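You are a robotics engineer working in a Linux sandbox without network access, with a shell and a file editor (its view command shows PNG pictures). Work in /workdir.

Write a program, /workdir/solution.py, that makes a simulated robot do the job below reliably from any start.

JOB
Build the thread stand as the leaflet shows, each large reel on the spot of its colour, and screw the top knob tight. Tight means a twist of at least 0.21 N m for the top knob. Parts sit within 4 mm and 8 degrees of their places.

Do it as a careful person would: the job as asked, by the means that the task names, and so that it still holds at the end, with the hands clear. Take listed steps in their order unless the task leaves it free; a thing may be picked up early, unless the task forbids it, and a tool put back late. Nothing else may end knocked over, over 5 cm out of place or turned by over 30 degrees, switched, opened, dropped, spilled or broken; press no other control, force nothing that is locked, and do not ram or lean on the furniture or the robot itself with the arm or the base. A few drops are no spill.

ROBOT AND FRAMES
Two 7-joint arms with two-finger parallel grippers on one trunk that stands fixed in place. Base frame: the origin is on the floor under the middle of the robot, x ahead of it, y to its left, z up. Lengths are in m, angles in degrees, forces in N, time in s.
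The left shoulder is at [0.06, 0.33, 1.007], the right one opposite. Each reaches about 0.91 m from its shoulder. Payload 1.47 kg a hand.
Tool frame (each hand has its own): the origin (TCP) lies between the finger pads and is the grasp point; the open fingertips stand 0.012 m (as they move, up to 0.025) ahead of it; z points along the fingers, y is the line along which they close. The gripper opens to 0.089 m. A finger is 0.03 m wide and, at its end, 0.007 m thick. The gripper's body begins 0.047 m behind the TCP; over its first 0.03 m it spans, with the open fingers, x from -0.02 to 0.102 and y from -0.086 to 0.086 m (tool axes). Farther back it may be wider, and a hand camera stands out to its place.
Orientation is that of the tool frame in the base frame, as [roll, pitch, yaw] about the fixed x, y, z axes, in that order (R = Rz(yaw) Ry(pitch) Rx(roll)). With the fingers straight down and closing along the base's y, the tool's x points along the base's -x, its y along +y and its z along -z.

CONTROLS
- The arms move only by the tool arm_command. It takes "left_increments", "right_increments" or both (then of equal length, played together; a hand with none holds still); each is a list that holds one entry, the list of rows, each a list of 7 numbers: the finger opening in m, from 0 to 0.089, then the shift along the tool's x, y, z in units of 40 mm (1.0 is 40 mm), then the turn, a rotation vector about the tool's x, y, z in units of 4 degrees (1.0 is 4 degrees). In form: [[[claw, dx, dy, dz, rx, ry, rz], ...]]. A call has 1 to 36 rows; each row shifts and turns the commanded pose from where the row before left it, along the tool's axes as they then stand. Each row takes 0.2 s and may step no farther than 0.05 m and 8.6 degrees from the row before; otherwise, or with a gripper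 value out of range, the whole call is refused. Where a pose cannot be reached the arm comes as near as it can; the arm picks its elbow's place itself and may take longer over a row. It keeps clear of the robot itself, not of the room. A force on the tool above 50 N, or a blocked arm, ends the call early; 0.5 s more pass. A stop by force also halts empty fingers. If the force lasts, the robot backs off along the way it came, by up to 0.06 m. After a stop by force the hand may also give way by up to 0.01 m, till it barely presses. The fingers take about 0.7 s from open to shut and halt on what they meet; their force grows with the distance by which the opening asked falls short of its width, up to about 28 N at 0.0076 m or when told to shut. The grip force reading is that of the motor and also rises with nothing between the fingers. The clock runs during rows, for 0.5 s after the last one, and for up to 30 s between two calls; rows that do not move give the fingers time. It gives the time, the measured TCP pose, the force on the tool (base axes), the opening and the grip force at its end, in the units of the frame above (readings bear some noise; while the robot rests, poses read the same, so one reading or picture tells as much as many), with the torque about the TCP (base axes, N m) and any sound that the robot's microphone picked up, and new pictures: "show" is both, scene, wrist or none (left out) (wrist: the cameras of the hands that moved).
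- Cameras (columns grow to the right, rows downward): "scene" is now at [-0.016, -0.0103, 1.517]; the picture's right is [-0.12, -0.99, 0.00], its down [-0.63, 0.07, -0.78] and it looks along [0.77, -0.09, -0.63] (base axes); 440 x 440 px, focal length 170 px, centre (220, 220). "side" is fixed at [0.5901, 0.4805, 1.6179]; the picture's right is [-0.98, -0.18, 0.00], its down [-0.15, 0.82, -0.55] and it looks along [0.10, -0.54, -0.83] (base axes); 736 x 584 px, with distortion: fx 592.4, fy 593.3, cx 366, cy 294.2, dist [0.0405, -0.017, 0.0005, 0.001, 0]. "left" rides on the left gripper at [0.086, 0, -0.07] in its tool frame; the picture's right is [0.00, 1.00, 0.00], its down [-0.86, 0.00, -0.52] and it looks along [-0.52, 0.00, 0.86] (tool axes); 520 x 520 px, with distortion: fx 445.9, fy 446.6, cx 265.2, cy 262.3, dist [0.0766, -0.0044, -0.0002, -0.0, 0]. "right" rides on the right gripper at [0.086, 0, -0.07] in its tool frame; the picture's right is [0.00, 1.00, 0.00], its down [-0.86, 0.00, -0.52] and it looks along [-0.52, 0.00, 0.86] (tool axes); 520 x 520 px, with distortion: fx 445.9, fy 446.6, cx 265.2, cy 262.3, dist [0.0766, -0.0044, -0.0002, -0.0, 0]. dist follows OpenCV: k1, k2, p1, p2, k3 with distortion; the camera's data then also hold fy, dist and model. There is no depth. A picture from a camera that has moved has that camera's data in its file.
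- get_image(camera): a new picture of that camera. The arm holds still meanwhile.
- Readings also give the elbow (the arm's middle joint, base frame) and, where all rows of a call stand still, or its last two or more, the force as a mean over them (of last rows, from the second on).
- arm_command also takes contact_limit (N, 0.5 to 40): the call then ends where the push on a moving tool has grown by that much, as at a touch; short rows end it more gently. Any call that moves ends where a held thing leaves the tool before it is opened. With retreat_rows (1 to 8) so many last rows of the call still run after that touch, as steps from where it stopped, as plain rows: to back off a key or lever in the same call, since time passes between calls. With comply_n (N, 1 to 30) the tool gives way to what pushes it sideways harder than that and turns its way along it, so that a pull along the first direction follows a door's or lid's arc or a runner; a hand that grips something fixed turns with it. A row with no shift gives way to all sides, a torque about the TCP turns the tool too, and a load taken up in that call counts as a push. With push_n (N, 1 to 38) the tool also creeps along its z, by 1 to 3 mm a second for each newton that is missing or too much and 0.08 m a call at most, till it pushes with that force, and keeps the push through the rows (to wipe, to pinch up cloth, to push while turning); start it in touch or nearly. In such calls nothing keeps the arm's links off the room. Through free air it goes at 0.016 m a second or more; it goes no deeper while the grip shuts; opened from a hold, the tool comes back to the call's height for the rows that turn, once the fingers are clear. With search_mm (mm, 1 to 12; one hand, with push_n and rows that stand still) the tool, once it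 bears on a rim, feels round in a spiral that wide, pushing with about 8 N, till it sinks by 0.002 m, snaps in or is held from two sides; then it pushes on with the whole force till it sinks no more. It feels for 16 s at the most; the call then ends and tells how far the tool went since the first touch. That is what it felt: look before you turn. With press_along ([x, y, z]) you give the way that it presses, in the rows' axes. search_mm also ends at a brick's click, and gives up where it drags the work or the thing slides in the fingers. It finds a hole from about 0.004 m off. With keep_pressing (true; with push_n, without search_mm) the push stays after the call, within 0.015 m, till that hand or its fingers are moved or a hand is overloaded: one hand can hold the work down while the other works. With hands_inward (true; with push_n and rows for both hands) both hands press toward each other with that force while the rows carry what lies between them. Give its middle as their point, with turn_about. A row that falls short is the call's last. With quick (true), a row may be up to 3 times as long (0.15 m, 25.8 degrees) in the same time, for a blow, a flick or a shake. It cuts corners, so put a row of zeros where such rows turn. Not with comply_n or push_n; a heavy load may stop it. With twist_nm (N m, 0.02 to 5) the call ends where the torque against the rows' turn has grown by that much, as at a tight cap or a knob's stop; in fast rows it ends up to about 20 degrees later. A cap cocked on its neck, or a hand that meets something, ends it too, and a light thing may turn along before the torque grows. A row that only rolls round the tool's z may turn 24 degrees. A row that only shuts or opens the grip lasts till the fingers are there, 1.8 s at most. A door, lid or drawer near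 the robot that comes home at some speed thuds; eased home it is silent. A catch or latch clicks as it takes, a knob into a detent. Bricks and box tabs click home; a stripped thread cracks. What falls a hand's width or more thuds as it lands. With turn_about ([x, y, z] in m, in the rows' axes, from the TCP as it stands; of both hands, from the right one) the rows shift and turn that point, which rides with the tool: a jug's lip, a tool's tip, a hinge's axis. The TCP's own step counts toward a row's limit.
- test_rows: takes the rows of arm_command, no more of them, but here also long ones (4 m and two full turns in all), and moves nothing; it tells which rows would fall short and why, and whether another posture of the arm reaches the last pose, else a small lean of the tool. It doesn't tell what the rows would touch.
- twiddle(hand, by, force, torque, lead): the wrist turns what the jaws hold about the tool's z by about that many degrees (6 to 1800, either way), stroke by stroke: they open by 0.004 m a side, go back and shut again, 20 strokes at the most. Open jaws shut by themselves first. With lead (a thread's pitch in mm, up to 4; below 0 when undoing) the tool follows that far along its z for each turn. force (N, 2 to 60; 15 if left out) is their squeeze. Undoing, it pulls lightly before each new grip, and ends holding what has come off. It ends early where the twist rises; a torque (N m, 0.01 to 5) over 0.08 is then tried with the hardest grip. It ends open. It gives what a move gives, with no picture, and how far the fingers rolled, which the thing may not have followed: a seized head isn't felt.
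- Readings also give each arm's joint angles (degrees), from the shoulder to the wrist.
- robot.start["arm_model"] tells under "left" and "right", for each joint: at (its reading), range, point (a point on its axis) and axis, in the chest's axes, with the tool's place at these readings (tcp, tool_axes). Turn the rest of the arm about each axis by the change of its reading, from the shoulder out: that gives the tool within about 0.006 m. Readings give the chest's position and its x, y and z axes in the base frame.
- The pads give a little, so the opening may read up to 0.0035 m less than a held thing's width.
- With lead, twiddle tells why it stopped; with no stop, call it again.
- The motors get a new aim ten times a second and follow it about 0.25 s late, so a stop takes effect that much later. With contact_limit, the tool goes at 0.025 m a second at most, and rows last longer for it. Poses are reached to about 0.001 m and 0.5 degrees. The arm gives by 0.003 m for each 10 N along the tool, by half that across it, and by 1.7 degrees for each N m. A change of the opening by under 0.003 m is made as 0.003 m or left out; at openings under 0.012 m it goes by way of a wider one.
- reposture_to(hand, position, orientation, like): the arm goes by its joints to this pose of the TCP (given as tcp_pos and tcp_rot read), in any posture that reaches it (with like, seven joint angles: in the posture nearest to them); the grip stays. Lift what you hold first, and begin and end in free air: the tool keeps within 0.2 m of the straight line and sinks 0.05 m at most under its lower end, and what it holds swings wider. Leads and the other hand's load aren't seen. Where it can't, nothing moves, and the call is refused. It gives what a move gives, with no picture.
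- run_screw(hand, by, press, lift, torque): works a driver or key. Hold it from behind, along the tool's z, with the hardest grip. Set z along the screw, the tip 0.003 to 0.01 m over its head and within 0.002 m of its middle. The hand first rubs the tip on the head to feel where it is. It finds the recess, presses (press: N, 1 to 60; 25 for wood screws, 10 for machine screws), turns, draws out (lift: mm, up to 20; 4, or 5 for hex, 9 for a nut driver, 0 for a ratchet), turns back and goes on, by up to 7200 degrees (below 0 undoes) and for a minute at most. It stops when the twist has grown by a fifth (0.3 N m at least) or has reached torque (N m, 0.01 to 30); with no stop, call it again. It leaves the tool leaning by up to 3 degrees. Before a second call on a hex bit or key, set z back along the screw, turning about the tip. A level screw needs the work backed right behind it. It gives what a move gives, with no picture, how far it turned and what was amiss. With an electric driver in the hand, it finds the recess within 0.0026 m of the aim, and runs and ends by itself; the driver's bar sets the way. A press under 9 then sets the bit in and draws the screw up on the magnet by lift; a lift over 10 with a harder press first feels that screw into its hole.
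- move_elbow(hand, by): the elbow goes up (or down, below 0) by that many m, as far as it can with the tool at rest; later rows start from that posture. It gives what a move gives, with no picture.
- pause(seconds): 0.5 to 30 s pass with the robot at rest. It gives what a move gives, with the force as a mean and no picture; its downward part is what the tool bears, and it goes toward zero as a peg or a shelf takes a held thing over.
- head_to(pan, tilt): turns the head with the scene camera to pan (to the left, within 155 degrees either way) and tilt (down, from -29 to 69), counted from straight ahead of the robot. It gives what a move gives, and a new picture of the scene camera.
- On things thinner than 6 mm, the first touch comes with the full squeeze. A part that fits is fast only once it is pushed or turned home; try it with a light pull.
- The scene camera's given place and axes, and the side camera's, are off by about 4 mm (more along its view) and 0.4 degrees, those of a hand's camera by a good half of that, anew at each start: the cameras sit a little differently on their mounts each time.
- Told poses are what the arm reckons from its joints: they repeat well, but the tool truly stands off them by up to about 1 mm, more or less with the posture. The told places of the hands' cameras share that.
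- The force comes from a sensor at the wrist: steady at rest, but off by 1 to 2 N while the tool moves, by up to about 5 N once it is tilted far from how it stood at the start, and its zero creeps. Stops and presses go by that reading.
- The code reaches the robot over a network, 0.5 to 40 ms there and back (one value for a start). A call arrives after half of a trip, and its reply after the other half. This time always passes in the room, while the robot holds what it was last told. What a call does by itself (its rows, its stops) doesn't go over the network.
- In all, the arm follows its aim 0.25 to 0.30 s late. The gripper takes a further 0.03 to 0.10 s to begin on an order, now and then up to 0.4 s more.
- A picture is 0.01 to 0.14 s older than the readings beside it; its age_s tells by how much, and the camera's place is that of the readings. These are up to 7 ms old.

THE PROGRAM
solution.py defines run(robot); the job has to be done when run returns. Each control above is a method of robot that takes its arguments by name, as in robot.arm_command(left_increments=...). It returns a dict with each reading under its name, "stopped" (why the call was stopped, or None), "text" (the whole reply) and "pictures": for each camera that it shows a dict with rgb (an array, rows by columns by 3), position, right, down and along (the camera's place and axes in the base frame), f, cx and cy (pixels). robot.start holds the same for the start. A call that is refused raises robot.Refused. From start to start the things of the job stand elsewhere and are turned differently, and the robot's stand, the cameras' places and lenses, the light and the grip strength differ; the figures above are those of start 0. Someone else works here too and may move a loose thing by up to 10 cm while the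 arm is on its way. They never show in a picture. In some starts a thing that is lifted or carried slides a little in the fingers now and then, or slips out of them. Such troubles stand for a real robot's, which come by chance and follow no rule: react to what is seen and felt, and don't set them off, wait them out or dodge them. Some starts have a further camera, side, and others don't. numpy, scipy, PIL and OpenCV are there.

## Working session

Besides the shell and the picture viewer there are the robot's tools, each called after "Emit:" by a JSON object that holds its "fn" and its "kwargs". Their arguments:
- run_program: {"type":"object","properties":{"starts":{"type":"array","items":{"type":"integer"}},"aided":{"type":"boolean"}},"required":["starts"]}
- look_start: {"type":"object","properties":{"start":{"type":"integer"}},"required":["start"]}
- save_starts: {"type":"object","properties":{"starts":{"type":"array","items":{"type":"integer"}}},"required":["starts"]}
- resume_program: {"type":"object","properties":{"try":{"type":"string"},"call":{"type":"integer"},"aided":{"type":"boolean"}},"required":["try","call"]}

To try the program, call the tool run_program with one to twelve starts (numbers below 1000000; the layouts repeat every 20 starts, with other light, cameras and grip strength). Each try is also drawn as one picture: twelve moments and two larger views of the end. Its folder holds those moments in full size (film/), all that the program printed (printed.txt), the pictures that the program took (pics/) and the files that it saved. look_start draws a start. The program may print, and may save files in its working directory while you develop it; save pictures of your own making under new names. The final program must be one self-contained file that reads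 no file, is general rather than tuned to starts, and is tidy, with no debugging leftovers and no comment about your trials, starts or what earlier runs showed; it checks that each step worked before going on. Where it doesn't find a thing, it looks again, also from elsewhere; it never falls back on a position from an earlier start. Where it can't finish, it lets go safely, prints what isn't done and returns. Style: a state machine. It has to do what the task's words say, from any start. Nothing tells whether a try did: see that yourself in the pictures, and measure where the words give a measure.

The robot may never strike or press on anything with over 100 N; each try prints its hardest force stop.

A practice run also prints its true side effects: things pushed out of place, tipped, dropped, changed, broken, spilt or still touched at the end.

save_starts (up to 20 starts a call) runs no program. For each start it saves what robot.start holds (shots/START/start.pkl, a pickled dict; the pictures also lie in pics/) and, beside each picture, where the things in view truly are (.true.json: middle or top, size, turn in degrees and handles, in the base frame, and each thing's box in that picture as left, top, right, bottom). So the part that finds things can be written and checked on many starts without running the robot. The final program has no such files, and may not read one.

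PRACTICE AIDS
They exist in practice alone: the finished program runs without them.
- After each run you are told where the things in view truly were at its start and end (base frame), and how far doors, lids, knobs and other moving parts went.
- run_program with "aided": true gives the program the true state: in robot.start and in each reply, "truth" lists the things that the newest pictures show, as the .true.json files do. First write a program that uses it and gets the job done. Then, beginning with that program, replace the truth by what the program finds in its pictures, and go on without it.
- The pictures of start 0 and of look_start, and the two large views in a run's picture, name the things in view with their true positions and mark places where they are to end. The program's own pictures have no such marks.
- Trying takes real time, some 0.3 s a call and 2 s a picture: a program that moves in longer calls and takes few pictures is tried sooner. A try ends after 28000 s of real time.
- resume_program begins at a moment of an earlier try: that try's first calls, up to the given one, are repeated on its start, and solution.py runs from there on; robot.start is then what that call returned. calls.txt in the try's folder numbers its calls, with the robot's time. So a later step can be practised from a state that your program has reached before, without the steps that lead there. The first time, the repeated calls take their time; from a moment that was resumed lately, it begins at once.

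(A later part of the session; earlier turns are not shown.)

```bash
cd /workdir; cat src/f_job.py
```

```text
# ---------------------------------------------------------------- the job

LOOKOUTS = [(0.75, 0), (0.7, 0.25), (0.7, -0.25), (0.6, 0.13), (0.6, -0.13), (0.6, 0.4), (0.6, -0.4),
            (0.88, 0.17), (0.88, -0.17), (0.8, 0.45), (0.8, -0.45), (0.45, 0.25), (0.45, -0.25)]
SURVEY_HEIGHT, SURVEY_DISTANCE = 1.2, 0.45
THREAD_PITCH, THREAD_LENGTH = 1.0 * MM, 6.5 * MM
TIGHTENING_TWIST, TIGHT = 0.31, 0.245
KNOB_FACET = 30
MOST_SLIDE = 20 * MM                    # how far a part may have slid down in the fingers unseen
MOST_SETBACKS, MOST_CHOICES = 20, 70


class Job:
    """The state machine.  Each state is a method that does one step, checks it, and returns the next state."""

    def __init__(self, robot):
        self.robot, self.scene = robot, Scene()
        self.arms = [Arm(robot, 'left'), Arm(robot, 'right')]
        self.planner = Planner(self.scene, self.arms)
        self.move, self.choices, self.setbacks, self.surveys = None, 0, 0, 0
        self.stand_in_doubt, self.knob_twist = False, 0.0

    def run(self):
        state = self.prepare
        while state:
            try:
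                state = state()
            except (Setback, self.robot.Refused) as trouble:
                print(f'Setback: {trouble}')
                self.setbacks += 1
                if self.move and not isinstance(trouble, Slip):
                    self.move.arm.failed.append(self.move.stance)
                state = self.recover if self.setbacks < MOST_SETBACKS else self.finish

    # what several states need

    def park(self, arm):
        if not arm.resting:
            self.fly(arm, arm.rest)

    def rise(self, arm):
        """Takes an empty hand high above all things, and nearer to its shoulder if the arm would fall short."""
        for spare in (0, 0.05, 0.1, 0.2):
            high = self.planner.aloft(arm, arm.stance, spare)
            try:
                if high[2] > arm.stance[2] + 5 * MM:
                    self.planner.go(arm, high)
                return
            except OutOfReach:
                continue
        raise Setback(f'the {arm.side} hand cannot rise')

    def fly(self, arm, stance):
        """Takes an empty hand up and over to a place high above this stance."""
        self.rise(arm)
        try:
            arm.reposture(self.planner.aloft(arm, stance))
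        except self.robot.Refused:
            self.planner.go(arm, self.planner.aloft(arm, stance))

    def travel(self, arm, stance, opening):
        """Takes an empty hand to this stance, with the other out of its way."""
        for other in self.arms:
            if other is not arm:
                self.park(other)
        self.fly(arm, stance)
        if abs(opening - arm.opening) > MM:
            arm.set_fingers(opening)
        if length((stance - arm.stance)[:3]) > 3 * MM:
            self.planner.go(arm, stance)

    def look_at(self, point, distance, **choice):
        arm, stance = self.planner.lookout(point, distance, **choice)
        if not arm:
            return None
        self.travel(arm, stance, WIDE_OPEN)
        return arm.look()

    def look_down(self, xy):
        return self.look_at(np.r_[xy, self.scene.level or SURVEY_HEIGHT - SURVEY_DISTANCE], SURVEY_DISTANCE)

    def keep_track(self, view, but=None):
        """Notes what a picture shows of the stand and the loose things; returns whether the stand shows."""
        shows = self.scene.track_stand(view)
        self.scene.track_loose(view, but)
        return shows

    def grasp_stance(self, site):
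        """The stance in which the fingers have the planned hold on the part at site."""
        move, handle = self.move, site.handle(self.move.side)
        heading = min(self.planner.headings(handle), key=lambda h: abs(wrap(h - move.stance[3])))
        move.stance = stances_at(handle, np.array([heading]), move.pitch, anchor(handle.shape, move.pitch, handle.tilt > 20))[0]
        return move.stance

    def placing_stance(self):
        """The stance, near the present heading, in which the held part has its goal's pose."""
        arm, goal = self.move.arm, self.move.goal
        heading = arm.stance_of(arm.pose)[3]
        if goal.seat and goal.shape.period:
            heading += wrap(goal.pose.yaw - arm.held.pose.yaw, goal.shape.period)
        return stances_at(goal, np.array([heading]), pitch_of(arm.grip), arm.grip.p)[0]

    def hover(self, stance):
        return raised(stance, self.planner.lift(self.move.goal) if self.move.goal.seat else OVER_BOARD)

    def measure_grip(self, view):
        """Measures how the part lies in the fingers, where it may have slid or swung."""
        arm, thing = self.move.arm, self.move.thing
        others, pad = self.scene.others(thing), arm.pose.carry(UP * 10 * MM)
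        fit = view.fit(thing, others, 3 * MM, (3 * MM, 2, 4))
        if fit.score < 0.68:
            fits = []
            for pitch, sunk in itertools.product(range(-24, 25, 6), np.array([-3, 3, 9, 15]) * MM):
                swung = Pose(pad, Rotation.from_rotvec(pitch * arm.pose.R[:, 1], degrees=True).as_matrix())
                guess = Thing(thing.kind, (swung @ thing.pose.shifted(-pad)).shifted(-sunk * UP))
                fits.append(view.fit(guess, others, 8 * MM, (4 * MM, 4, 4), (9, 5)))
            fits = [view.fit(Thing(thing.kind, rough.pose), others, 0, (4 * MM, 4, 4))
                    for rough in sorted(fits, key=lambda rough: -rough.score)[:6]]
            fit = max([fit, *fits], key=lambda one: one.score + 0.02 * (one is fit)
                      - 0.006 * angle_between(one.pose.axis, thing.pose.axis))
        if fit.score > 0.45:
            thing.pose = fit.pose
            arm.hold(thing)

    # getting ready

    def prepare(self):
        """Turns both hands so that their cameras face the work."""
        for arm in self.arms * 2:
            if not arm.resting:
                try:
                    arm.reposture(arm.rest)
                except self.robot.Refused:
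                    continue
        if not all(arm.resting for arm in self.arms):
            print('The arms cannot get ready.')
            return self.finish
        return self.find_base

    def find_base(self):
        """Finds the base, and by its size in the picture the height of the board."""
        scene = self.scene
        for xy in LOOKOUTS:
            view = self.look_down(xy)
            found = view and Finder(view).find(['base'], np.arange(0.6, 0.93, 0.008), Finder.UPRIGHT, [], (0.02, 0.2, 5))
            view = found and self.look_at(found[0].pose.p, 0.4)
            fit = view and view.fit(found[0], [], 8 * MM, (0.02, 0.1, 5))
            if fit and fit.score > 0.6:
                scene.level = fit.pose.p[2]
                scene.add([Thing('base', Pose(fit.pose.p, turn('z', fit.pose.yaw)))])
                return self.survey
        print('The base is nowhere to be seen.')
        return self.finish

    def find_stand(self):
        """Finds the stand again after it was moved."""
        for offset in [(0, 0), *polar(0.08, np.arange(0, 360, 90))]:
            view = self.look_down(self.scene.base.pose.p[:2] + offset)
            if view and any(self.scene.track_stand(view, reach, yaw) for reach, yaw in ((0.01, 4), (0.13, 30))):
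                self.keep_track(view)
                self.stand_in_doubt = False
                return self.choose
        print('The stand is nowhere to be seen.')
        return self.finish

    def survey(self):
        """Looks for the missing parts, first where they were last seen and then all over the board."""
        scene = self.scene
        near = [scene.last_seen[kind][:2] for kind in scene.missing if kind in scene.last_seen]
        places = sorted(LOOKOUTS, key=lambda xy: length(xy - near[0])) if near else LOOKOUTS
        for count, xy in enumerate(near + places):
            close = count < len(near) and self.look_at(np.r_[xy, scene.level], 0.33)
            view = close or self.look_down(xy)
            if view:
                if self.keep_track(view) is False:
                    scene.track_stand(view, 0.13, 30)
                scene.discover(view, thorough=bool(near) or count > 3 or self.surveys > 0)
            if not scene.missing:
                return self.examine
        self.surveys, scene.phantoms = self.surveys + 1, []
        if self.surveys < 2:
            return self.survey
        print('Not found: ' + ', '.join(scene.missing))
        return self.finish

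    def examine(self):
        """Looks closely at one end of each part that seems to lie on its side, to tell its top from its bottom."""
        scene = self.scene
        for thing in scene.loose:
            if 20 < thing.tilt < 160:
                view = self.look_at(thing.middle, 0.2, headings=self.planner.headings(thing), tilts=(60, 0, 55, 10))
                fit = view and view.fit(thing, scene.others(thing), 10 * MM, (3 * MM, 8, 10))
                if fit and fit.score > 0.5:
                    thing.pose = fit.pose
                    if view.is_flipped(thing, scene.others(thing)):
                        thing.pose = thing.flipped().pose
                elif fit and fit.in_view > 0.6:
                    scene.forget(thing)
                    scene.phantoms.append(thing.middle[:2])
        return self.choose

    # choosing

    def choose(self):
        """Decides on the next move: to draw the stand into reach, or to fill a seat of the leaflet's next step."""
        scene, planner = self.scene, self.planner
        self.move, self.choices = None, self.choices + 1
        if self.choices > MOST_CHOICES:
            return self.finish
        if self.stand_in_doubt:
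            return self.find_stand
        if scene.missing:
            return self.survey
        self.surveys = 0
        if not scene.open_seats():
            return self.inspect
        if planner.screwing_stretch(scene.base.pose.p[None, :2])[0] > FULL_STRETCH - 5 * MM:
            self.move = planner.drawing_move()
        else:
            self.move = planner.seating_move(scene.open_seats()[0])
        if not self.move:
            print('No way to go on was found.')
            return self.finish
        return self.approach

    # one move

    def approach(self):
        """Stops just short of the part and makes sure that it is still there, and which way up."""
        scene, arm, thing = self.scene, self.move.arm, self.move.thing
        opening = thing.handle(self.move.side).shape.grip + PLAY * (1 + (thing is scene.base))
        self.travel(arm, raised(self.grasp_stance(thing), standoff(thing)), opening)
        view = arm.look()
        shows = self.keep_track(view, but=thing)
        if thing in scene.stand:
            self.stand_in_doubt = not shows
            return self.grasp if shows else self.choose
        fit = view.fit(thing, scene.others(thing), 6 * MM, (3 * MM, 0.3 if thing.tilt < 3 else 4, 5))
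        if fit.score < 0.5:
            scene.forget(thing)
            return self.choose
        thing.pose = fit.pose
        if not 20 < thing.tilt < 160 and view.is_flipped(thing, scene.others(thing)):
            thing.pose = thing.flipped().pose
            return self.choose
        return self.grasp

    def grasp(self):
        arm, thing = self.move.arm, self.move.thing
        stance = self.grasp_stance(thing)
        arm.nudge(raised(stance, standoff(thing)), 1.2 * MM)
        if arm.descend(standoff(thing)) and arm.pose.p[2] > stance[2] + 3 * MM:
            raise Setback(f'the fingers met something above the {thing.kind}')
        arm.set_fingers(0)
        if not -6 * MM < arm.gap - thing.handle(self.move.side).shape.grip < 4 * MM:
            raise Setback(f'the fingers did not get the {thing.kind}')
        if thing in self.scene.stand:
            return self.draw
        aside = arm.pose.R[:, 1]
        thing.pose = thing.pose.shifted(aside * (aside @ (arm.pose.p - thing.middle)))
        arm.hold(thing)
        return self.shift if self.move.side else self.carry

    def draw(self):
        """Slides the stand over the board."""
        arm, base, goal = self.move.arm, self.scene.base, self.move.goal
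        start = arm.pose.p
        self.stand_in_doubt = True
        arm.follow([arm.stance + np.r_[(goal.pose.p - self.move.thing.pose.p)[:2], 0, 0, 0]], 10 * MM)
        self.scene.move_stand(base.pose, base.pose.shifted(arm.pose.p - start))
        arm.let_go(2 * PLAY)
        arm.move([raised(arm.stance, standoff(self.move.thing))])
        return self.choose

    def shift(self):
        """Lays a part that is held by its ends down where it can be taken round its middle."""
        arm = self.move.arm
        self.planner.go(arm, raised(self.grasp_stance(self.move.goal), OVER_BOARD))
        arm.descend(OVER_BOARD + 6 * MM)
        return self.release

    def carry(self):
        move, planner = self.move, self.planner
        stance = planner.placing_stance(move.arm, move.goal)
        if stance is None:
            raise Setback(f'there is no room to put down the {move.thing.kind}')
        move.stance = stance
        planner.go(move.arm, self.hover(stance), to_stand=bool(move.goal.seat))
        return self.align

    def align(self):
        """Measures the held part and its seat in one picture and brings the one over the other."""
        scene, arm, goal = self.scene, self.move.arm, self.move.goal
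        for _ in range(4):
            view = arm.look()
            self.measure_grip(view)
            if goal.seat:
                shows = scene.track_stand(view)
                if goal.seat.on_post and goal.kind != 'knob':
                    shows = scene.track_stud(view) or shows
                if shows is False:
                    self.stand_in_doubt = True
                    raise Setback('the stand is not where it was')
                goal.pose = scene.seat_pose(goal.seat)
            hover = self.hover(self.placing_stance())
            off = hover - arm.stance_of(arm.pose)
            arm.nudge(hover, 0.5 * MM if goal.seat else 2 * MM)
            if length(off[:2]) < 3 * MM and length(off[3:]) < 2:
                return self.lower
        raise Setback(f'the {goal.kind} cannot be brought over its place')

    def lower(self):
        """Lowers the part by touch until it bears on its seat, feeling for the hole if it is held up at the tip."""
        move, arm, goal = self.move, self.move.arm, self.move.goal
        threaded = goal.seat and goal.kind == 'knob'
        above, seated = arm.stance, self.placing_stance()[2] + (THREAD_LENGTH if threaded else 0)
        for force in (4, 7, 7, 7, 7):
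            before = arm.pose.p[2]
            touched = arm.descend(arm.stance[2] - seated + 8 * MM, force)
            short, stuck = arm.pose.p[2] - seated, before - arm.pose.p[2] < 1.5 * MM
            if threaded and short < THREAD_LENGTH / 2:
                return self.screw
            if not threaded and short < (MOST_SLIDE if stuck else 5 * MM):
                if touched and abs(short) < 5 * MM and goal.tilt < 20:
                    self.scene.relevel(short)
                return self.release
            if stuck and goal.seat:
                arm.feel_in(2 * MM if goal.seat.on_post else 4 * MM, 6)
        arm.move([raised(arm.stance, above[2] - arm.stance[2])], 10 * MM)
        move.lowerings += 1
        if move.lowerings > 1:
            raise Setback(f'the {goal.kind} does not go down to its place')
        return self.align

    def screw(self):
        """Takes the knob square, starts it on its thread under a light push, and turns it until the twist rises."""
        arm, square = self.move.arm, self.grasp_stance(self.move.thing)
        if length((square - arm.stance)[:3]) > 3 * MM or abs(square[4] - arm.stance[4]) > 4:
            arm.let_go()
            arm.move([square], 5 * MM)
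            arm.set_fingers(0)
        arm.held = None
        arm.roll(64, 8, push_n=4)
        for _ in range(3):
            if arm.twiddle(900, THREAD_PITCH, TIGHTENING_TWIST):
                break
        return self.test_knob

    def test_knob(self):
        """Measures the twist that the knob withstands.  The fingers hold best on its flats, so they sweep over one."""
        arm = self.move.arm
        for _ in range(3):
            slack = arm.twist
            arm.set_fingers(0)
            for _ in range(0, KNOB_FACET + 6, 3):
                arm.roll(3, 0.5)
                self.knob_twist = max(self.knob_twist, arm.twist - slack)
                if self.knob_twist > TIGHT:
                    return self.release
            arm.twiddle(540, THREAD_PITCH, TIGHTENING_TWIST)
        return self.release

    def release(self):
        """Lets go, draws back, and checks that the part sits where it should."""
        scene, arm, thing, goal = self.scene, self.move.arm, self.move.thing, self.move.goal
        arm.let_go()
        place = scene.seat_pose(goal.seat) if goal.seat else goal.pose
        thing.pose = Pose(place.p, swing(thing.pose.axis, place.axis) @ thing.pose.R)
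        arm.move([raised(arm.stance, standoff(goal))])
        view = arm.look()
        thing.seat = goal.seat
        self.keep_track(view, but=thing)
        fit = view.fit(thing, scene.others(thing), 5 * MM, (10 * MM, 1, 4))
        off = fit.pose.p - thing.pose.p
        if self.knob_twist > TIGHT:
            print('The top knob is tight.')
        elif fit.score < 0.45:
            scene.forget(thing)
        elif goal.seat and length(off[:2]) < 4 * MM and abs(off[2]) < 6 * MM and angle_between(fit.pose.axis, UP) < 5:
            thing.pose = Pose(np.r_[fit.pose.p[:2], thing.pose.p[2]], turn('z', fit.pose.yaw))
            print(f'The {goal.seat.name} is in place.')
        else:
            thing.pose, thing.seat = fit.pose, None
        return self.choose

    # troubles and the end

    def recover(self):
        """After a setback: puts back what is still held, frees the hand, and forgets what is no longer sure."""
        scene, move = self.scene, self.move
        self.move = None
        for arm in self.arms:
            if arm.held and not arm.has_slipped:
                self.move = self.planner.putting_back(arm)
                if self.move:
                    return self.carry
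                self.put_down(arm)
            elif arm.held or arm.opening == 0:
                arm.let_go()
            if move and move.arm is arm:
                if move.thing in scene.loose:
                    scene.forget(move.thing)
                arm.move([raised(arm.stance, 20 * MM)])
        return self.choose if scene.base else self.find_base

    def put_down(self, arm):
        arm.descend(arm.stance[2] - self.scene.level)
        arm.let_go()

    def inspect(self):
        """Looks the finished stand over."""
        scene = self.scene
        view = self.look_at(scene.base.pose.carry(UP * COLUMN_TOP), 0.3)
        if view:
            scene.track_stand(view)
            for thing in scene.others(scene.base):
                fit = view.fit(thing, scene.others(thing), 3 * MM, (2 * MM, 0.5, 4))
                if fit.in_view > 0.6 and fit.score < 0.3:
                    print(f'The {thing.seat.name} no longer shows in its place.')
        return self.finish

    def finish(self):
        """Lets go of everything, takes the hands clear and tells what is not done."""
        for arm in self.arms:
            try:
                if arm.held and not arm.has_slipped:
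                    self.put_down(arm)
                elif arm.held or arm.opening == 0:
                    arm.let_go()
                self.park(arm)
            except (Setback, self.robot.Refused) as trouble:
                print(f'The {arm.side} arm stays where it is: {trouble}')
        undone = [seat.name for step in self.scene.open_seats() for seat in step]
        undone += ['tightening the knob'] if self.knob_twist < TIGHT else []
        print('Not done: ' + ', '.join(undone) if undone else f'The stand is built; its knob takes {self.knob_twist:.2f} N m.')


def run(robot):
    Job(robot).run()
```

```bash
cd /workdir; cat src/b_vision.py; cat work/devwrap.py; cat work/x_drop.py
```

```text
# ---------------------------------------------------------------- seeing

FINGER_OUTLINE = MM * np.array([
    [(12.5, 44.2, 10.6), (-11.5, 44.2, 10.6)], [(-13.85, 44.2, 6), (-13.85, 44.2, -13)],
    [(15.6, 51.8, 8), (15.6, 51.8, 2)], [(15.6, 47.5, 10.55), (15.6, 51.5, 10.55)]])


def fingertip(gap):
    """How far the fingertips stand ahead of the TCP at this opening."""
    return 25 * MM - 44 * MM * (1 - np.sqrt(1 - ((gap / 2 - 12 * MM) / (44 * MM)) ** 2))


def finger_shape(gap):
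    """Both fingers, a little larger than life, as they hide things from the hand's camera."""
    tip, solids = fingertip(gap), []
    for side in (-1, 1):
        solids += block(tip - 70 * MM, tip + 3 * MM, 18.5 * MM, 10 * MM, 'finger', (0, side * (gap / 2 + 7.5 * MM)))
        solids += block(tip - 70 * MM, tip - 33 * MM, 17 * MM, 14 * MM, 'finger', (0, side * (gap / 2 + 22 * MM)))
    return Shape(solids)


def tint(rgb):
    """Colours in a form that depends little on the light."""
    total = rgb.sum(-1, keepdims=True) + 3
    return np.concatenate([rgb / total, 0.12 * np.log(total)], -1)


@dataclass
class Edges:
    """The edge points of a shape that a picture should show."""
    points: np.ndarray
    normals: np.ndarray
    change: np.ndarray
    weight: np.ndarray
    bare: np.ndarray


@dataclass
class Fit:
    """A pose; the share of its visible edges that the picture bears out, in all and in the direction where that
    is least; their number; and how much of the shape is in view."""
    pose: Pose
    score: float = 0.0
    least: float = 0.0
    support: int = 0
    in_view: float = 0.0

    @property
    def evidence(self):
        return self.support * (1 - 0.45 / max(self.score, 0.01))


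class View:
    """One picture of a hand's camera, with the pose of that hand."""

    def __init__(self, picture, tool, gap, mount):
        self.tool, self.fingers = tool, finger_shape(gap)
        self.eye = np.array(picture['position'], float) + tool.R @ mount
        u, _, vt = np.linalg.svd(np.array([picture['right'], picture['down'], picture['along']], float))
        self.axes = u @ vt
        self.focal = np.array([picture['f'], picture.get('fy', picture['f'])], float)
        self.centre = np.array([picture['cx'], picture['cy']], float)
        self.k1, self.k2 = picture.get('dist', (0.0, 0.0))[:2]
        self.image = cv2.GaussianBlur(np.asarray(picture['rgb'], np.float32), (0, 0), 0.7)
        self.size = np.array(self.image.shape[1::-1])
        self.slopes = self.gradients(self.image)

    def project(self, points):
        q = (np.asarray(points, float) - self.eye) @ self.axes.T
        n = q[..., :2] / np.maximum(q[..., 2:], 1e-3)
        r2 = np.minimum((n * n).sum(-1, keepdims=True), 2)
        return n * (1 + self.k1 * r2 + self.k2 * r2 * r2) * self.focal + self.centre

    def rays(self, pixels):
        n = seen = (np.asarray(pixels, float) - self.centre) / self.focal
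        for _ in range(4):
            r2 = np.minimum((n * n).sum(-1, keepdims=True), 2)
            n = seen / (1 + self.k1 * r2 + self.k2 * r2 * r2)
        return unit(np.concatenate([n, np.ones_like(n[..., :1])], -1) @ self.axes)

    def on_plane(self, pixels, z):
        rays = self.rays(pixels)
        return self.eye + rays * (z - self.eye[2]) / np.minimum(rays[..., 2:], -0.2)

    def inside(self, pixels, border=3):
        return ((pixels > border) & (pixels < self.size - 1 - border)).all(-1)

    def scale(self, point):
        """Metres to the pixel at this point."""
        return length(point - self.eye) / self.focal[0]

    @staticmethod
    def gradients(image):
        return [cv2.Sobel(image, cv2.CV_32F, dx, 1 - dx, scale=1 / 8) for dx in (1, 0)]

    @staticmethod
    def sample(image, pixels):
        grid = np.asarray(pixels, np.float32).reshape(len(pixels), -1, 2)
        return cv2.remap(image, grid, None, cv2.INTER_LINEAR).reshape(*pixels.shape[:-1], -1)

    def across(self, pose, points, tangents):
        """The pixels of these points of an outline, and the directions across it in the picture."""
        pixels = self.project(pose.carry(points))
        return pixels, unit(self.project(pose.carry(points + 1e-4 * tangents)) - pixels)[:, ::-1] * (1, -1)

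    def render(self, pixels, things):
        """Depth, material and rough colour at these pixels, and the index of the thing there (-1 for none)."""
        rays = self.rays(pixels)
        depth, owner = np.full(len(rays), np.inf), np.full(len(rays), -1)
        material, light = np.zeros(len(rays), int), np.ones(len(rays))
        for i, (shape, pose) in enumerate([(t.shape, t.pose) for t in things] + [(self.fingers, self.tool)]):
            toward = pose.carry(shape.middle) - self.eye
            near = np.flatnonzero(toward @ toward - (rays @ toward) ** 2 < shape.bound ** 2)
            if len(near):
                d, m, normal, in_bore = shape.cast((self.eye - pose.p) @ pose.R, rays[near] @ pose.R)
                front = d < depth[near]
                at = near[front]
                depth[at], material[at], owner[at] = d[front], m[front], i
                light[at] = (np.clip(0.48 + 0.56 * normal @ pose.R[2], 0.3, 1) * np.where(in_bore, 0.6, 1))[front]
        return depth, material, PALETTE[material] * light[:, None], owner

    def edges(self, thing, others, spacing):
        """The edges of thing that are not hidden, and their share of those that it would show alone."""
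        pose, scale = thing.pose, self.scale(thing.middle)
        points, tangents = thing.shape.outline((self.eye - pose.p) @ pose.R, spacing * scale)
        pixels, normals = self.across(pose, points, tangents)
        distance = np.linalg.norm(pose.carry(points) - self.eye, axis=1)

        def shown(which, things):
            probes = np.concatenate([pixels[which] + side * normals[which] for side in (-0.7, 0.7)])
            depth, material, colour, owner = (a.reshape(2, len(which), *a.shape[1:]) for a in self.render(probes, things))
            own = (owner == 0) & (np.abs(depth - distance[which]) < 25 * scale + 2 * MM)
            clear = (depth > distance[which] - 2 * scale - 0.5 * MM).any(0) & (own | (depth > distance[which])).all(0)
            change = colour[1] - colour[0]
            keep = own.any(0) & clear & (np.linalg.norm(change, axis=1) > 35)
            return which[keep], change[keep], ((owner < 0) | (material == MATERIALS.index('bronze'))).any(0)[keep]

        alone = shown(np.arange(len(points)), [thing])[0]
        which, change, bare = shown(alone[self.inside(pixels[alone])], [thing, *others])
        weight = np.clip(np.linalg.norm(change, axis=1) / 120, 0.3, 1)
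        return Edges(points[which], normals[which], unit(change), weight, bare), len(which) / max(len(alone), 1)

    def strength(self, edges, pixels):
        """How steeply the colour changes across each edge in the way expected, at several pixels for each."""
        right, down = (self.sample(slope, pixels) for slope in self.slopes)
        nx, ny = edges.normals.T[:, :, None, None]
        across, along = right * nx + down * ny, down * nx - right * ny
        signed = (across * edges.change[:, None]).sum(-1)
        signed = np.maximum(signed, 0.5 * np.linalg.norm(across, axis=-1) * edges.bare[:, None])
        return np.maximum(signed - 0.7 * np.linalg.norm(along, axis=-1), 0)

    def slide(self, thing, others, reach, yaw):
        """The pose of thing after the sideways shift within reach, and the turn within yaw, that suit the picture."""
        edges, _ = self.edges(thing, others, 5)
        if len(edges.points) < 8:
            return thing.pose

        def merit(pixels):
            strength = self.strength(edges, pixels)
            return edges.weight @ (strength / (strength + 8))

        world = thing.pose.carry(edges.points)
        anchor, pixels = np.median(world, axis=0), self.project(world)
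        radius = min(reach / self.scale(anchor) + 1, 150)
        steps = np.arange(-np.ceil(radius / 1.5), np.ceil(radius / 1.5) + 1) * 1.5
        shifts = np.stack(np.meshgrid(steps, steps), -1).reshape(-1, 2)
        shifts = shifts[np.linalg.norm(shifts, axis=1) <= radius]
        moves = self.on_plane(self.project(anchor) + shifts, anchor[2]) - anchor
        flow = np.stack([self.project(world + MM * d) - pixels for d in np.eye(3)[:2]], 1) / MM
        merits = np.concatenate([merit(pixels[:, None] + some[:, :2] @ flow)
                                 for some in np.array_split(moves, len(moves) // 1000 + 1)])
        pose = thing.pose.shifted(moves[np.argmax(merits * (1 - 0.1 * np.linalg.norm(shifts, axis=1) / radius))])
        if thing.shape.period or thing.lying:
            shares, middle = np.linspace(-1, 1, 21), pose.carry(thing.shape.middle)
            poses = [Pose(middle, turn('z', share * yaw)) @ pose.shifted(-middle) for share in shares]
            merits = merit(np.stack([self.project(p.carry(edges.points)) for p in poses], 1))
            pose = poses[np.argmax(merits * (1 - 0.1 * np.abs(shares)))]
        return pose

    def offsets(self, edges, pose, window):
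        """How far, in pixels, the nearest strong edge lies from each point, and its strength."""
        steps = np.arange(-window - 0.5, window + 0.6, 0.5)
        pixels = self.project(pose.carry(edges.points))
        strength = self.strength(edges, pixels[:, None] + steps[:, None] * edges.normals[:, None])
        before, here, after = strength[:, :-2], strength[:, 1:-1], strength[:, 2:]
        peaks = np.where((here >= before) & (here > after), here, 0)
        best = np.arange(len(pixels)), (np.sqrt(peaks) / (1 + (steps[1:-1] / window) ** 2)).argmax(1)
        bend = np.maximum(2 * here[best] - before[best] - after[best], 1e-6)
        return steps[1:-1][best[1]] + np.clip(0.25 * (after[best] - before[best]) / bend, -0.5, 0.5), peaks[best]

    def fit(self, thing, others, reach, leeway, windows=(4, 2.5, 1.5)):
        """Fits thing to the picture; leeway says how far it may be off in height (m), tilt and yaw (degrees)."""
        height, tilt, yaw = leeway
        prior = 1 / np.array([0.02, 0.02, height, *np.radians([tilt, tilt, yaw])]) ** 2
        trial = Thing(thing.kind, self.slide(thing, others, reach, yaw) if reach else thing.pose)
        moved, pivot = np.zeros(6), UP * thing.shape.height
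        for window in windows:
            edges, in_view = self.edges(trial, others, 4)
            if len(edges.points) < 12:
                return Fit(thing.pose)
            offset, strength = self.offsets(edges, trial.pose, window)
            world, centre = trial.pose.carry(edges.points), trial.pose.carry(pivot)
            pixels = self.project(world)
            push = np.stack([((self.project(world + 1e-5 * d) - pixels) * edges.normals).sum(1) for d in np.eye(3)], 1) / 1e-5
            jacobian = np.c_[push, np.cross(world - centre, push)]
            step = np.zeros(6)
            for spread in np.linspace(window / 2, window / 4, 4):
                weight = edges.weight * strength / (strength + 8) / (1 + ((offset - jacobian @ step) / spread) ** 2) ** 2
                step = np.linalg.solve(jacobian.T * weight @ jacobian + np.diag(prior), jacobian.T * weight @ offset - prior * moved)
            moved += step
            R = Rotation.from_rotvec(step[3:]).as_matrix() @ trial.pose.R
            trial.pose = Pose(centre + step[:3] - R @ pivot, R)
        good = (strength > 3) & (np.abs(offset - jacobian @ step) < 0.9 + 0.15 * MM / self.scale(centre))
        facing = edges.weight * (polar(1, np.arange(0, 180, 30)) @ edges.normals.T) ** 4 + 1e-9
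        return Fit(trial.pose, float(np.average(good, weights=edges.weight)), float(min(facing @ good / facing.sum(1))),
                   int(good.sum()), in_view)

    def discolour(self, thing, others):
        """How far the colours by which thing is known are from those in the picture."""
        steps = np.linspace(-1, 1, 32) * thing.shape.bound / self.scale(thing.middle)
        pixels = self.project(thing.middle) + np.stack(np.meshgrid(steps, steps), -1).reshape(-1, 2)
        pixels = pixels[self.inside(pixels)]
        _, material, colour, owner = self.render(pixels, [thing, *others])
        telling = (owner == 0) & np.isin(material, thing.shape.tell)
        if telling.sum() < 5:
            return 0.1
        seen = self.sample(self.image, pixels[telling])
        return float(np.median(np.linalg.norm(tint(seen) - tint(colour[telling]), axis=1)))

    def is_flipped(self, thing, others):
        """Whether the part is the other way up than thing; a reel tells that by the label on its top."""
        shape, toward = thing.shape, self.eye - thing.middle
        if thing.kind not in REELS:
            turned_over, as_is = (self.fit(t, others, 3 * MM, (2 * MM, 2, 5)) for t in (thing.flipped(), thing))
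            return turned_over.evidence > 1.2 * as_is.evidence + 10
        top_shows = toward @ thing.pose.axis > 0
        end = UP * shape.top * top_shows
        if abs(unit(self.eye - thing.pose.carry(end)) @ thing.pose.axis) < 0.25:
            return False
        ring = np.c_[polar(1, np.arange(0, 360, 10)), np.zeros(36)]
        pixels = [self.project(thing.pose.carry(end + r * ring)) for r in (0.6 * shape.radius, shape.radius - 1.4 * MM)]
        inner, rim = (np.median(tint(self.sample(self.image, p))[:, :3], axis=0) for p in pixels)
        return (length(inner - rim) > 0.03) != top_shows

    def mount_error(self):
        """How far the camera sits off its told place, by the wide open fingers; None if they don't show well."""
        points = np.concatenate([np.linspace(a, b, 8) for a, b in FINGER_OUTLINE])
        tangents = np.repeat(unit(FINGER_OUTLINE[:, 1] - FINGER_OUTLINE[:, 0]), 8, axis=0)
        points, tangents = (np.r_[a, a * (1, -1, 1)] for a in (points, tangents))
        pixels, normals = self.across(self.tool, points, tangents)
        on_finger = self.project(self.tool.carry(np.sign(points) * (0, 46 * MM, 0) + (0, 0, 3 * MM)))
        normals *= np.sign(((pixels - on_finger) * normals).sum(1, keepdims=True))
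        edges = Edges(points, normals, unit(np.ones_like(points)), np.ones(len(points)), np.zeros(len(points)))
        best = np.zeros(3)
        for step, count in ((0.6 * MM, 14), (0.2 * MM, 4), (0.05 * MM, 4)):
            errors = best + step * np.array(list(itertools.product(range(-count, count + 1), repeat=3)))
            strength = self.strength(edges, self.project(self.tool.carry(points[:, None] - errors)))
            choice = (strength / (strength + 8)).sum(0).argmax()
            best = errors[choice]
        return best if (strength[:, choice] > 2).mean() > 0.7 else None


class Finder:
    """Looks for parts anywhere in a view."""
    UPRIGHT = [np.eye(3)]
    INVERTED = [turn('x', 180)]
    LYING = [turn('z', yaw) @ turn('y', 90) for yaw in range(0, 180, 15)]

    def __init__(self, view):
        self.view, self.maps = view, {}

    def edge_map(self, z):
        """The picture's edges as laid on the plane at z: the cells' places and size, and the edges' doubled angles."""
        if z not in self.maps:
            view = self.view
            centre = view.on_plane(view.centre, z)
            cell = max(view.scale(centre), 0.6 * MM)
            corners = view.on_plane(np.array([(0, 0), (0, 1), (1, 0), (1, 1)]) * view.size, z)
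            low, high = np.maximum(corners.min(0), centre - 330 * cell), np.minimum(corners.max(0), centre + 330 * cell)
            places = np.stack(np.meshgrid(np.arange(low[0], high[0], cell), np.arange(low[1], high[1], cell)), -1)
            pixels = view.project(np.dstack([places, np.full(places.shape[:2], z)]))
            gx, gy = view.gradients(view.sample(view.image, pixels))
            power = (gx * gx + gy * gy).sum(-1)
            weight = view.inside(pixels) / (power + 30)
            doubled = [cv2.GaussianBlur(a.sum(-1) * weight, (0, 0), 1) for a in (gy * gy - gx * gx, -2 * gx * gy)]
            self.maps = {z: (places, cell, doubled)}
        return self.maps[z]

    def likely(self, kind, level, R):
        """How well the outline of the part, resting at this level, matches at each place."""
        thing = Thing.resting(kind, (0, 0), level, R)
        shape, pose = thing.shape, thing.pose
        lying = abs(R[2, 2]) < 0.5
        z = thing.middle[2] if lying else level + (shape.face if R[2, 2] > 0 else shape.top)
        places, cell, doubled = self.edge_map(round(z, 3))
        points, tangents = shape.outline(10 * R[2], cell)
        points, tangents = pose.carry(points), tangents @ R.T
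        near = np.abs(points[:, 2] - z) < (0.8 * shape.radius if lying else 4 * MM)
        cells = np.round(points[near, :2] / cell).astype(int)
        half, (tx, ty) = np.abs(cells).max(), tangents[near, :2].T
        match = 0
        for image, values in zip(doubled, (tx * tx - ty * ty, 2 * tx * ty)):
            kernel = np.zeros((2 * half + 1, 2 * half + 1))
            np.add.at(kernel, (cells[:, 1] + half, cells[:, 0] + half), values / len(values))
            match = match + cv2.filter2D(image, -1, kernel, borderType=cv2.BORDER_CONSTANT)
        peaks = (match == cv2.dilate(match, np.ones((9, 9)))) & (match > 0.12)
        return [(m, xy, level, R) for m, xy in zip(match[peaks], places[peaks])]

    def guesses(self, kind, levels, postures, known, allowed, count):
        """The most likely poses of the part in room that is not yet taken."""
        peaks = [peak for level in levels for R in postures for peak in self.likely(kind, level, R)]
        found = []
        for _, xy, level, R in sorted(peaks, key=lambda peak: -peak[0])[:400]:
            thing = Thing.resting(kind, xy, level, R)
            repeated = any(length(thing.middle - other.middle) < 10 * MM for other in found)
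            if allowed(xy) and not repeated and not any(thing.overlaps(other) for other in known):
                found.append(thing)
                if len(found) == count:
                    break
        return found

    def prove(self, guess, known, leeway):
        """The guess fitted to the picture, with its evidence; None if the picture doesn't bear it out."""
        view, kinds = self.view, SPOT_COLOURS if guess.kind in SPOT_COLOURS else [guess.kind]
        guess = min((Thing(kind, guess.pose) for kind in kinds), key=lambda thing: view.discolour(thing, known))
        for reach in (10 * MM, 4 * MM):
            guess.pose = view.fit(guess, known, reach, leeway, (3,)).pose
        trials = [guess, guess.flipped()] if guess.lying else [guess]
        if guess.shape.period:
            def merit(thing):
                return view.fit(thing, known, 0, leeway, (4,)).score - view.discolour(thing, known)
            turns = [turn('z', yaw) @ guess.pose.R for yaw in range(0, guess.shape.period, 6)]
            trials = [max((Thing(guess.kind, Pose(guess.pose.p, R)) for R in turns), key=merit)]
        fit = max((view.fit(thing, known, 0, leeway) for thing in trials), key=lambda fit: fit.evidence)
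        thing = Thing(guess.kind, fit.pose)
        if fit.score > 0.6 and fit.least > 0.35 and fit.in_view > 0.45 and view.discolour(thing, known) < 0.17:
            return fit.evidence, thing
        return None

    def find(self, wanted, levels, postures, known, leeway, allowed=lambda xy: True):
        """Those of the wanted kinds of parts that rest in one of these postures on one of these levels."""
        wanted, proofs, found = list(wanted), [], []
        alike = [SPOT_COLOURS[0] if kind in SPOT_COLOURS else kind for kind in wanted]
        for kind in dict.fromkeys(alike):
            count = alike.count(kind) + (2 if SHAPES[kind].period else 6)
            proofs += [self.prove(guess, known, leeway)
                       for guess in self.guesses(kind, levels, postures, known, allowed, count)]
        for _, thing in sorted(filter(None, proofs), key=lambda proof: -proof[0]):
            if thing.kind in wanted and not any(thing.overlaps(other) for other in [*known, *found]):
                wanted.remove(thing.kind)
                found.append(thing)
        return found


# ================= DEV WRAPPER =================
import pickle, time, traceback, os
SAVE = True
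LIMIT = 1400


def desc(t):
    return '%s(%.1f,%.1f,%.1f;t%.1f y%.0f)' % (t.kind, t.pose.p[0] * 1e3, t.pose.p[1] * 1e3, t.pose.p[2] * 1e3, t.tilt, t.pose.yaw if t.tilt < 45 else bearing(t.pose.axis))


class Logged:
    def __init__(self, robot):
        self._r, self.start, self.Refused = robot, robot.start, robot.Refused
        self.f = open('log.txt', 'w'); self.n = 0; self.t = robot.start['t']; self.job = None; self.state = ''; self.cpu = time.process_time()

    def log(self, *a):
        print(*a, file=self.f, flush=True)

    def __getattr__(self, name):
        fn = getattr(self._r, name)

        def call(**k):
            cpu = time.process_time() - self.cpu
            if self.t > LIMIT:
                raise RuntimeError('dev abort')
            w = time.time()
            try:
                r = fn(**k)
            except self.Refused as e:
                self.log('   REFUSED', name, str(e)[:300]); raise
            finally:
                self.cpu = time.process_time()
            self.n += 1
            w = time.time() - w
            if name == 'get_image':
                side = k['camera']
                self.log('   #%d pic %s cpu%.1f' % (self.n, side, cpu))
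                if SAVE and self.job:
                    arm = [a for a in self.job.arms if a.side == side][0]
                    pic = dict(r['pictures'][side]); pic['png'] = cv2.imencode('.png', np.asarray(pic.pop('rgb')))[1]
                    pickle.dump({'pic': pic, 'read': {a: b for a, b in arm.reading.items() if a != 'pictures' and a != 'arm_model'},
                                 'side': side, 'mount': np.median(arm.mount_errors or [np.zeros(3)], axis=0), 'state': self.state,
                                 'things': [(t.kind, t.pose.p, t.pose.R, t.seat and t.seat.name, t is arm.held) for t in self.job.scene.things]},
                                open('p%04d_%s.pkl' % (self.n, self.state), 'wb'))
            elif name == 'test_rows':
                if 'fall short' in r['text']:
                    self.log('   #%d test_rows: %s' % (self.n, r['text'][:400]))
            else:
                side = k.get('hand') or ('left' if 'left_increments' in k else 'right')
                rows = k.get(side + '_increments', [[]])[0]
                opts = {a: b for a, b in k.items() if 'increments' not in a and a not in ('hand', 'press_along', 'position', 'orientation', 'like')}
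                self.t = r['t']
                f = lambda key, m=1, d=0: ','.join('%.*f' % (d, x * m) for x in r[side + '_' + key])
                self.log('   #%d t%.0f cpu%.1f w%.0f %s %s n%d %s -> p(%s) r(%s) gap%.1f F(%s) T(%s) J(%s) %s' % (
                    self.n, r['t'], cpu, w, name[:7], side[0], len(rows), opts or '', f('tcp_pos', 1e3, 1), f('tcp_rot', 1, 1), r[side + '_finger_gap'] * 1e3,
                    f('ft_force', 1, 1), f('ft_torque', 1, 2), f('joint angles'), 'STOP ' + r['stopped'] if r['stopped'] else ''))
                extra = [l for l in r['text'].split('\n') if not l.startswith(('t:', 'left_', 'right_', 'chest', 'head', 'stopped')) and l.strip()]
                if extra:
                    self.log('      | ' + ' | '.join(extra)[:500])
            return r
        return call


def instrument(robot, job):
    robot.job = job
    for name in [n for n in STATES if hasattr(job, n)]:
        def wrapped(fn=getattr(job, name), name=name):
            m = job.move
            robot.state = name
            robot.log('== %s t%.0f %s' % (name, robot.t, '' if not m else '%s %s pitch%.0f -> %s %s' % (m.arm.side, desc(m.thing), m.pitch, m.goal.seat.name if m.goal.seat else '', desc(m.goal))))
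            try:
                return fn()
            except Setback as e:
                robot.log('   SETBACK', e); raise
        setattr(job, name, wrapped)
    plain = View.fit

    def fit(self, thing, others, reach, leeway, windows=(4, 2.5, 1.5)):
        r = plain(self, thing, others, reach, leeway, windows)
        if len(windows) == 3 and robot.state not in ('survey', 'find_base') and (thing.kind in ('base', 'stud') or job.move and thing.kind == job.move.thing.kind or r.score < 0.55 or thing.seat):
            robot.log('      fit %s -> %s s%.2f n%d v%.2f' % (desc(thing), desc(Thing('', r.pose)), r.score, r.support, r.in_view))
        return r
    View.fit = fit


STATES = ('prepare find_base find_stand survey examine choose approach grasp draw carry align lower screw release recover inspect finish '
          'shift start_thread tighten test_knob push_home seat_knob regrip').split()


def run(robot):
    robot = Logged(robot)
    job = Job(robot)
    instrument(robot, job)
    try:
        (globals().get('dev_run') or Job.run)(job)
    except Exception:
        robot.log(traceback.format_exc()); print(traceback.format_exc()[-900:])
    robot.log('END t%.0f' % robot.t, [desc(t) for t in job.scene.things])
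    print('END t%.0f calls %d' % (robot.t, robot.n))


# dev only: drop parts on purpose, to exercise the recovery
_carry = Job.carry


def carry(self):
    if not hasattr(self, 'rng'):
        self.rng = np.random.default_rng(int(abs(self.robot.start['left_tcp_pos'][0]) * 1e4) + int(abs(self.robot.start['right_tcp_pos'][1]) * 1e7))
        kinds = [self.rng.choice(SPOT_COLOURS), self.rng.choice(['small', 'column', 'small']), self.rng.choice(['tier', 'cushion', 'knob', 'cushion', 'knob'])]
        self.to_drop = [str(k) for k in kinds]
    move, arm = self.move, self.move.arm
    stance = self.planner.placing_stance(arm, move.goal)
    if move.thing.kind in self.to_drop and move.goal.seat and stance is not None:
        self.to_drop.remove(move.thing.kind)
        path = self.planner.route(arm, self.hover(stance), True)
        k = int(self.rng.uniform(0.3, 0.85) * len(path)) + 1
        arm.move(path[:k])
        low = move.thing.pose.p[2] - self.scene.level
        if low < 0.04:
            try:
                arm.move([raised(arm.stance, 0.04 - low)])
                arm.move([arm.stance + (0, 0, 0, 0, -35)])
            except OutOfReach:
                pass
        self.robot.log('   DROP', desc(move.thing)); print('DROP', desc(move.thing))
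        arm.set_fingers(arm.gap + 0.02)
        arm.held, held = None, arm.held
        arm.move([raised(arm.stance, 0.035)])
        arm.held = held
        arm.set_fingers(0)
    return _carry(self)


Job.carry = carry
```

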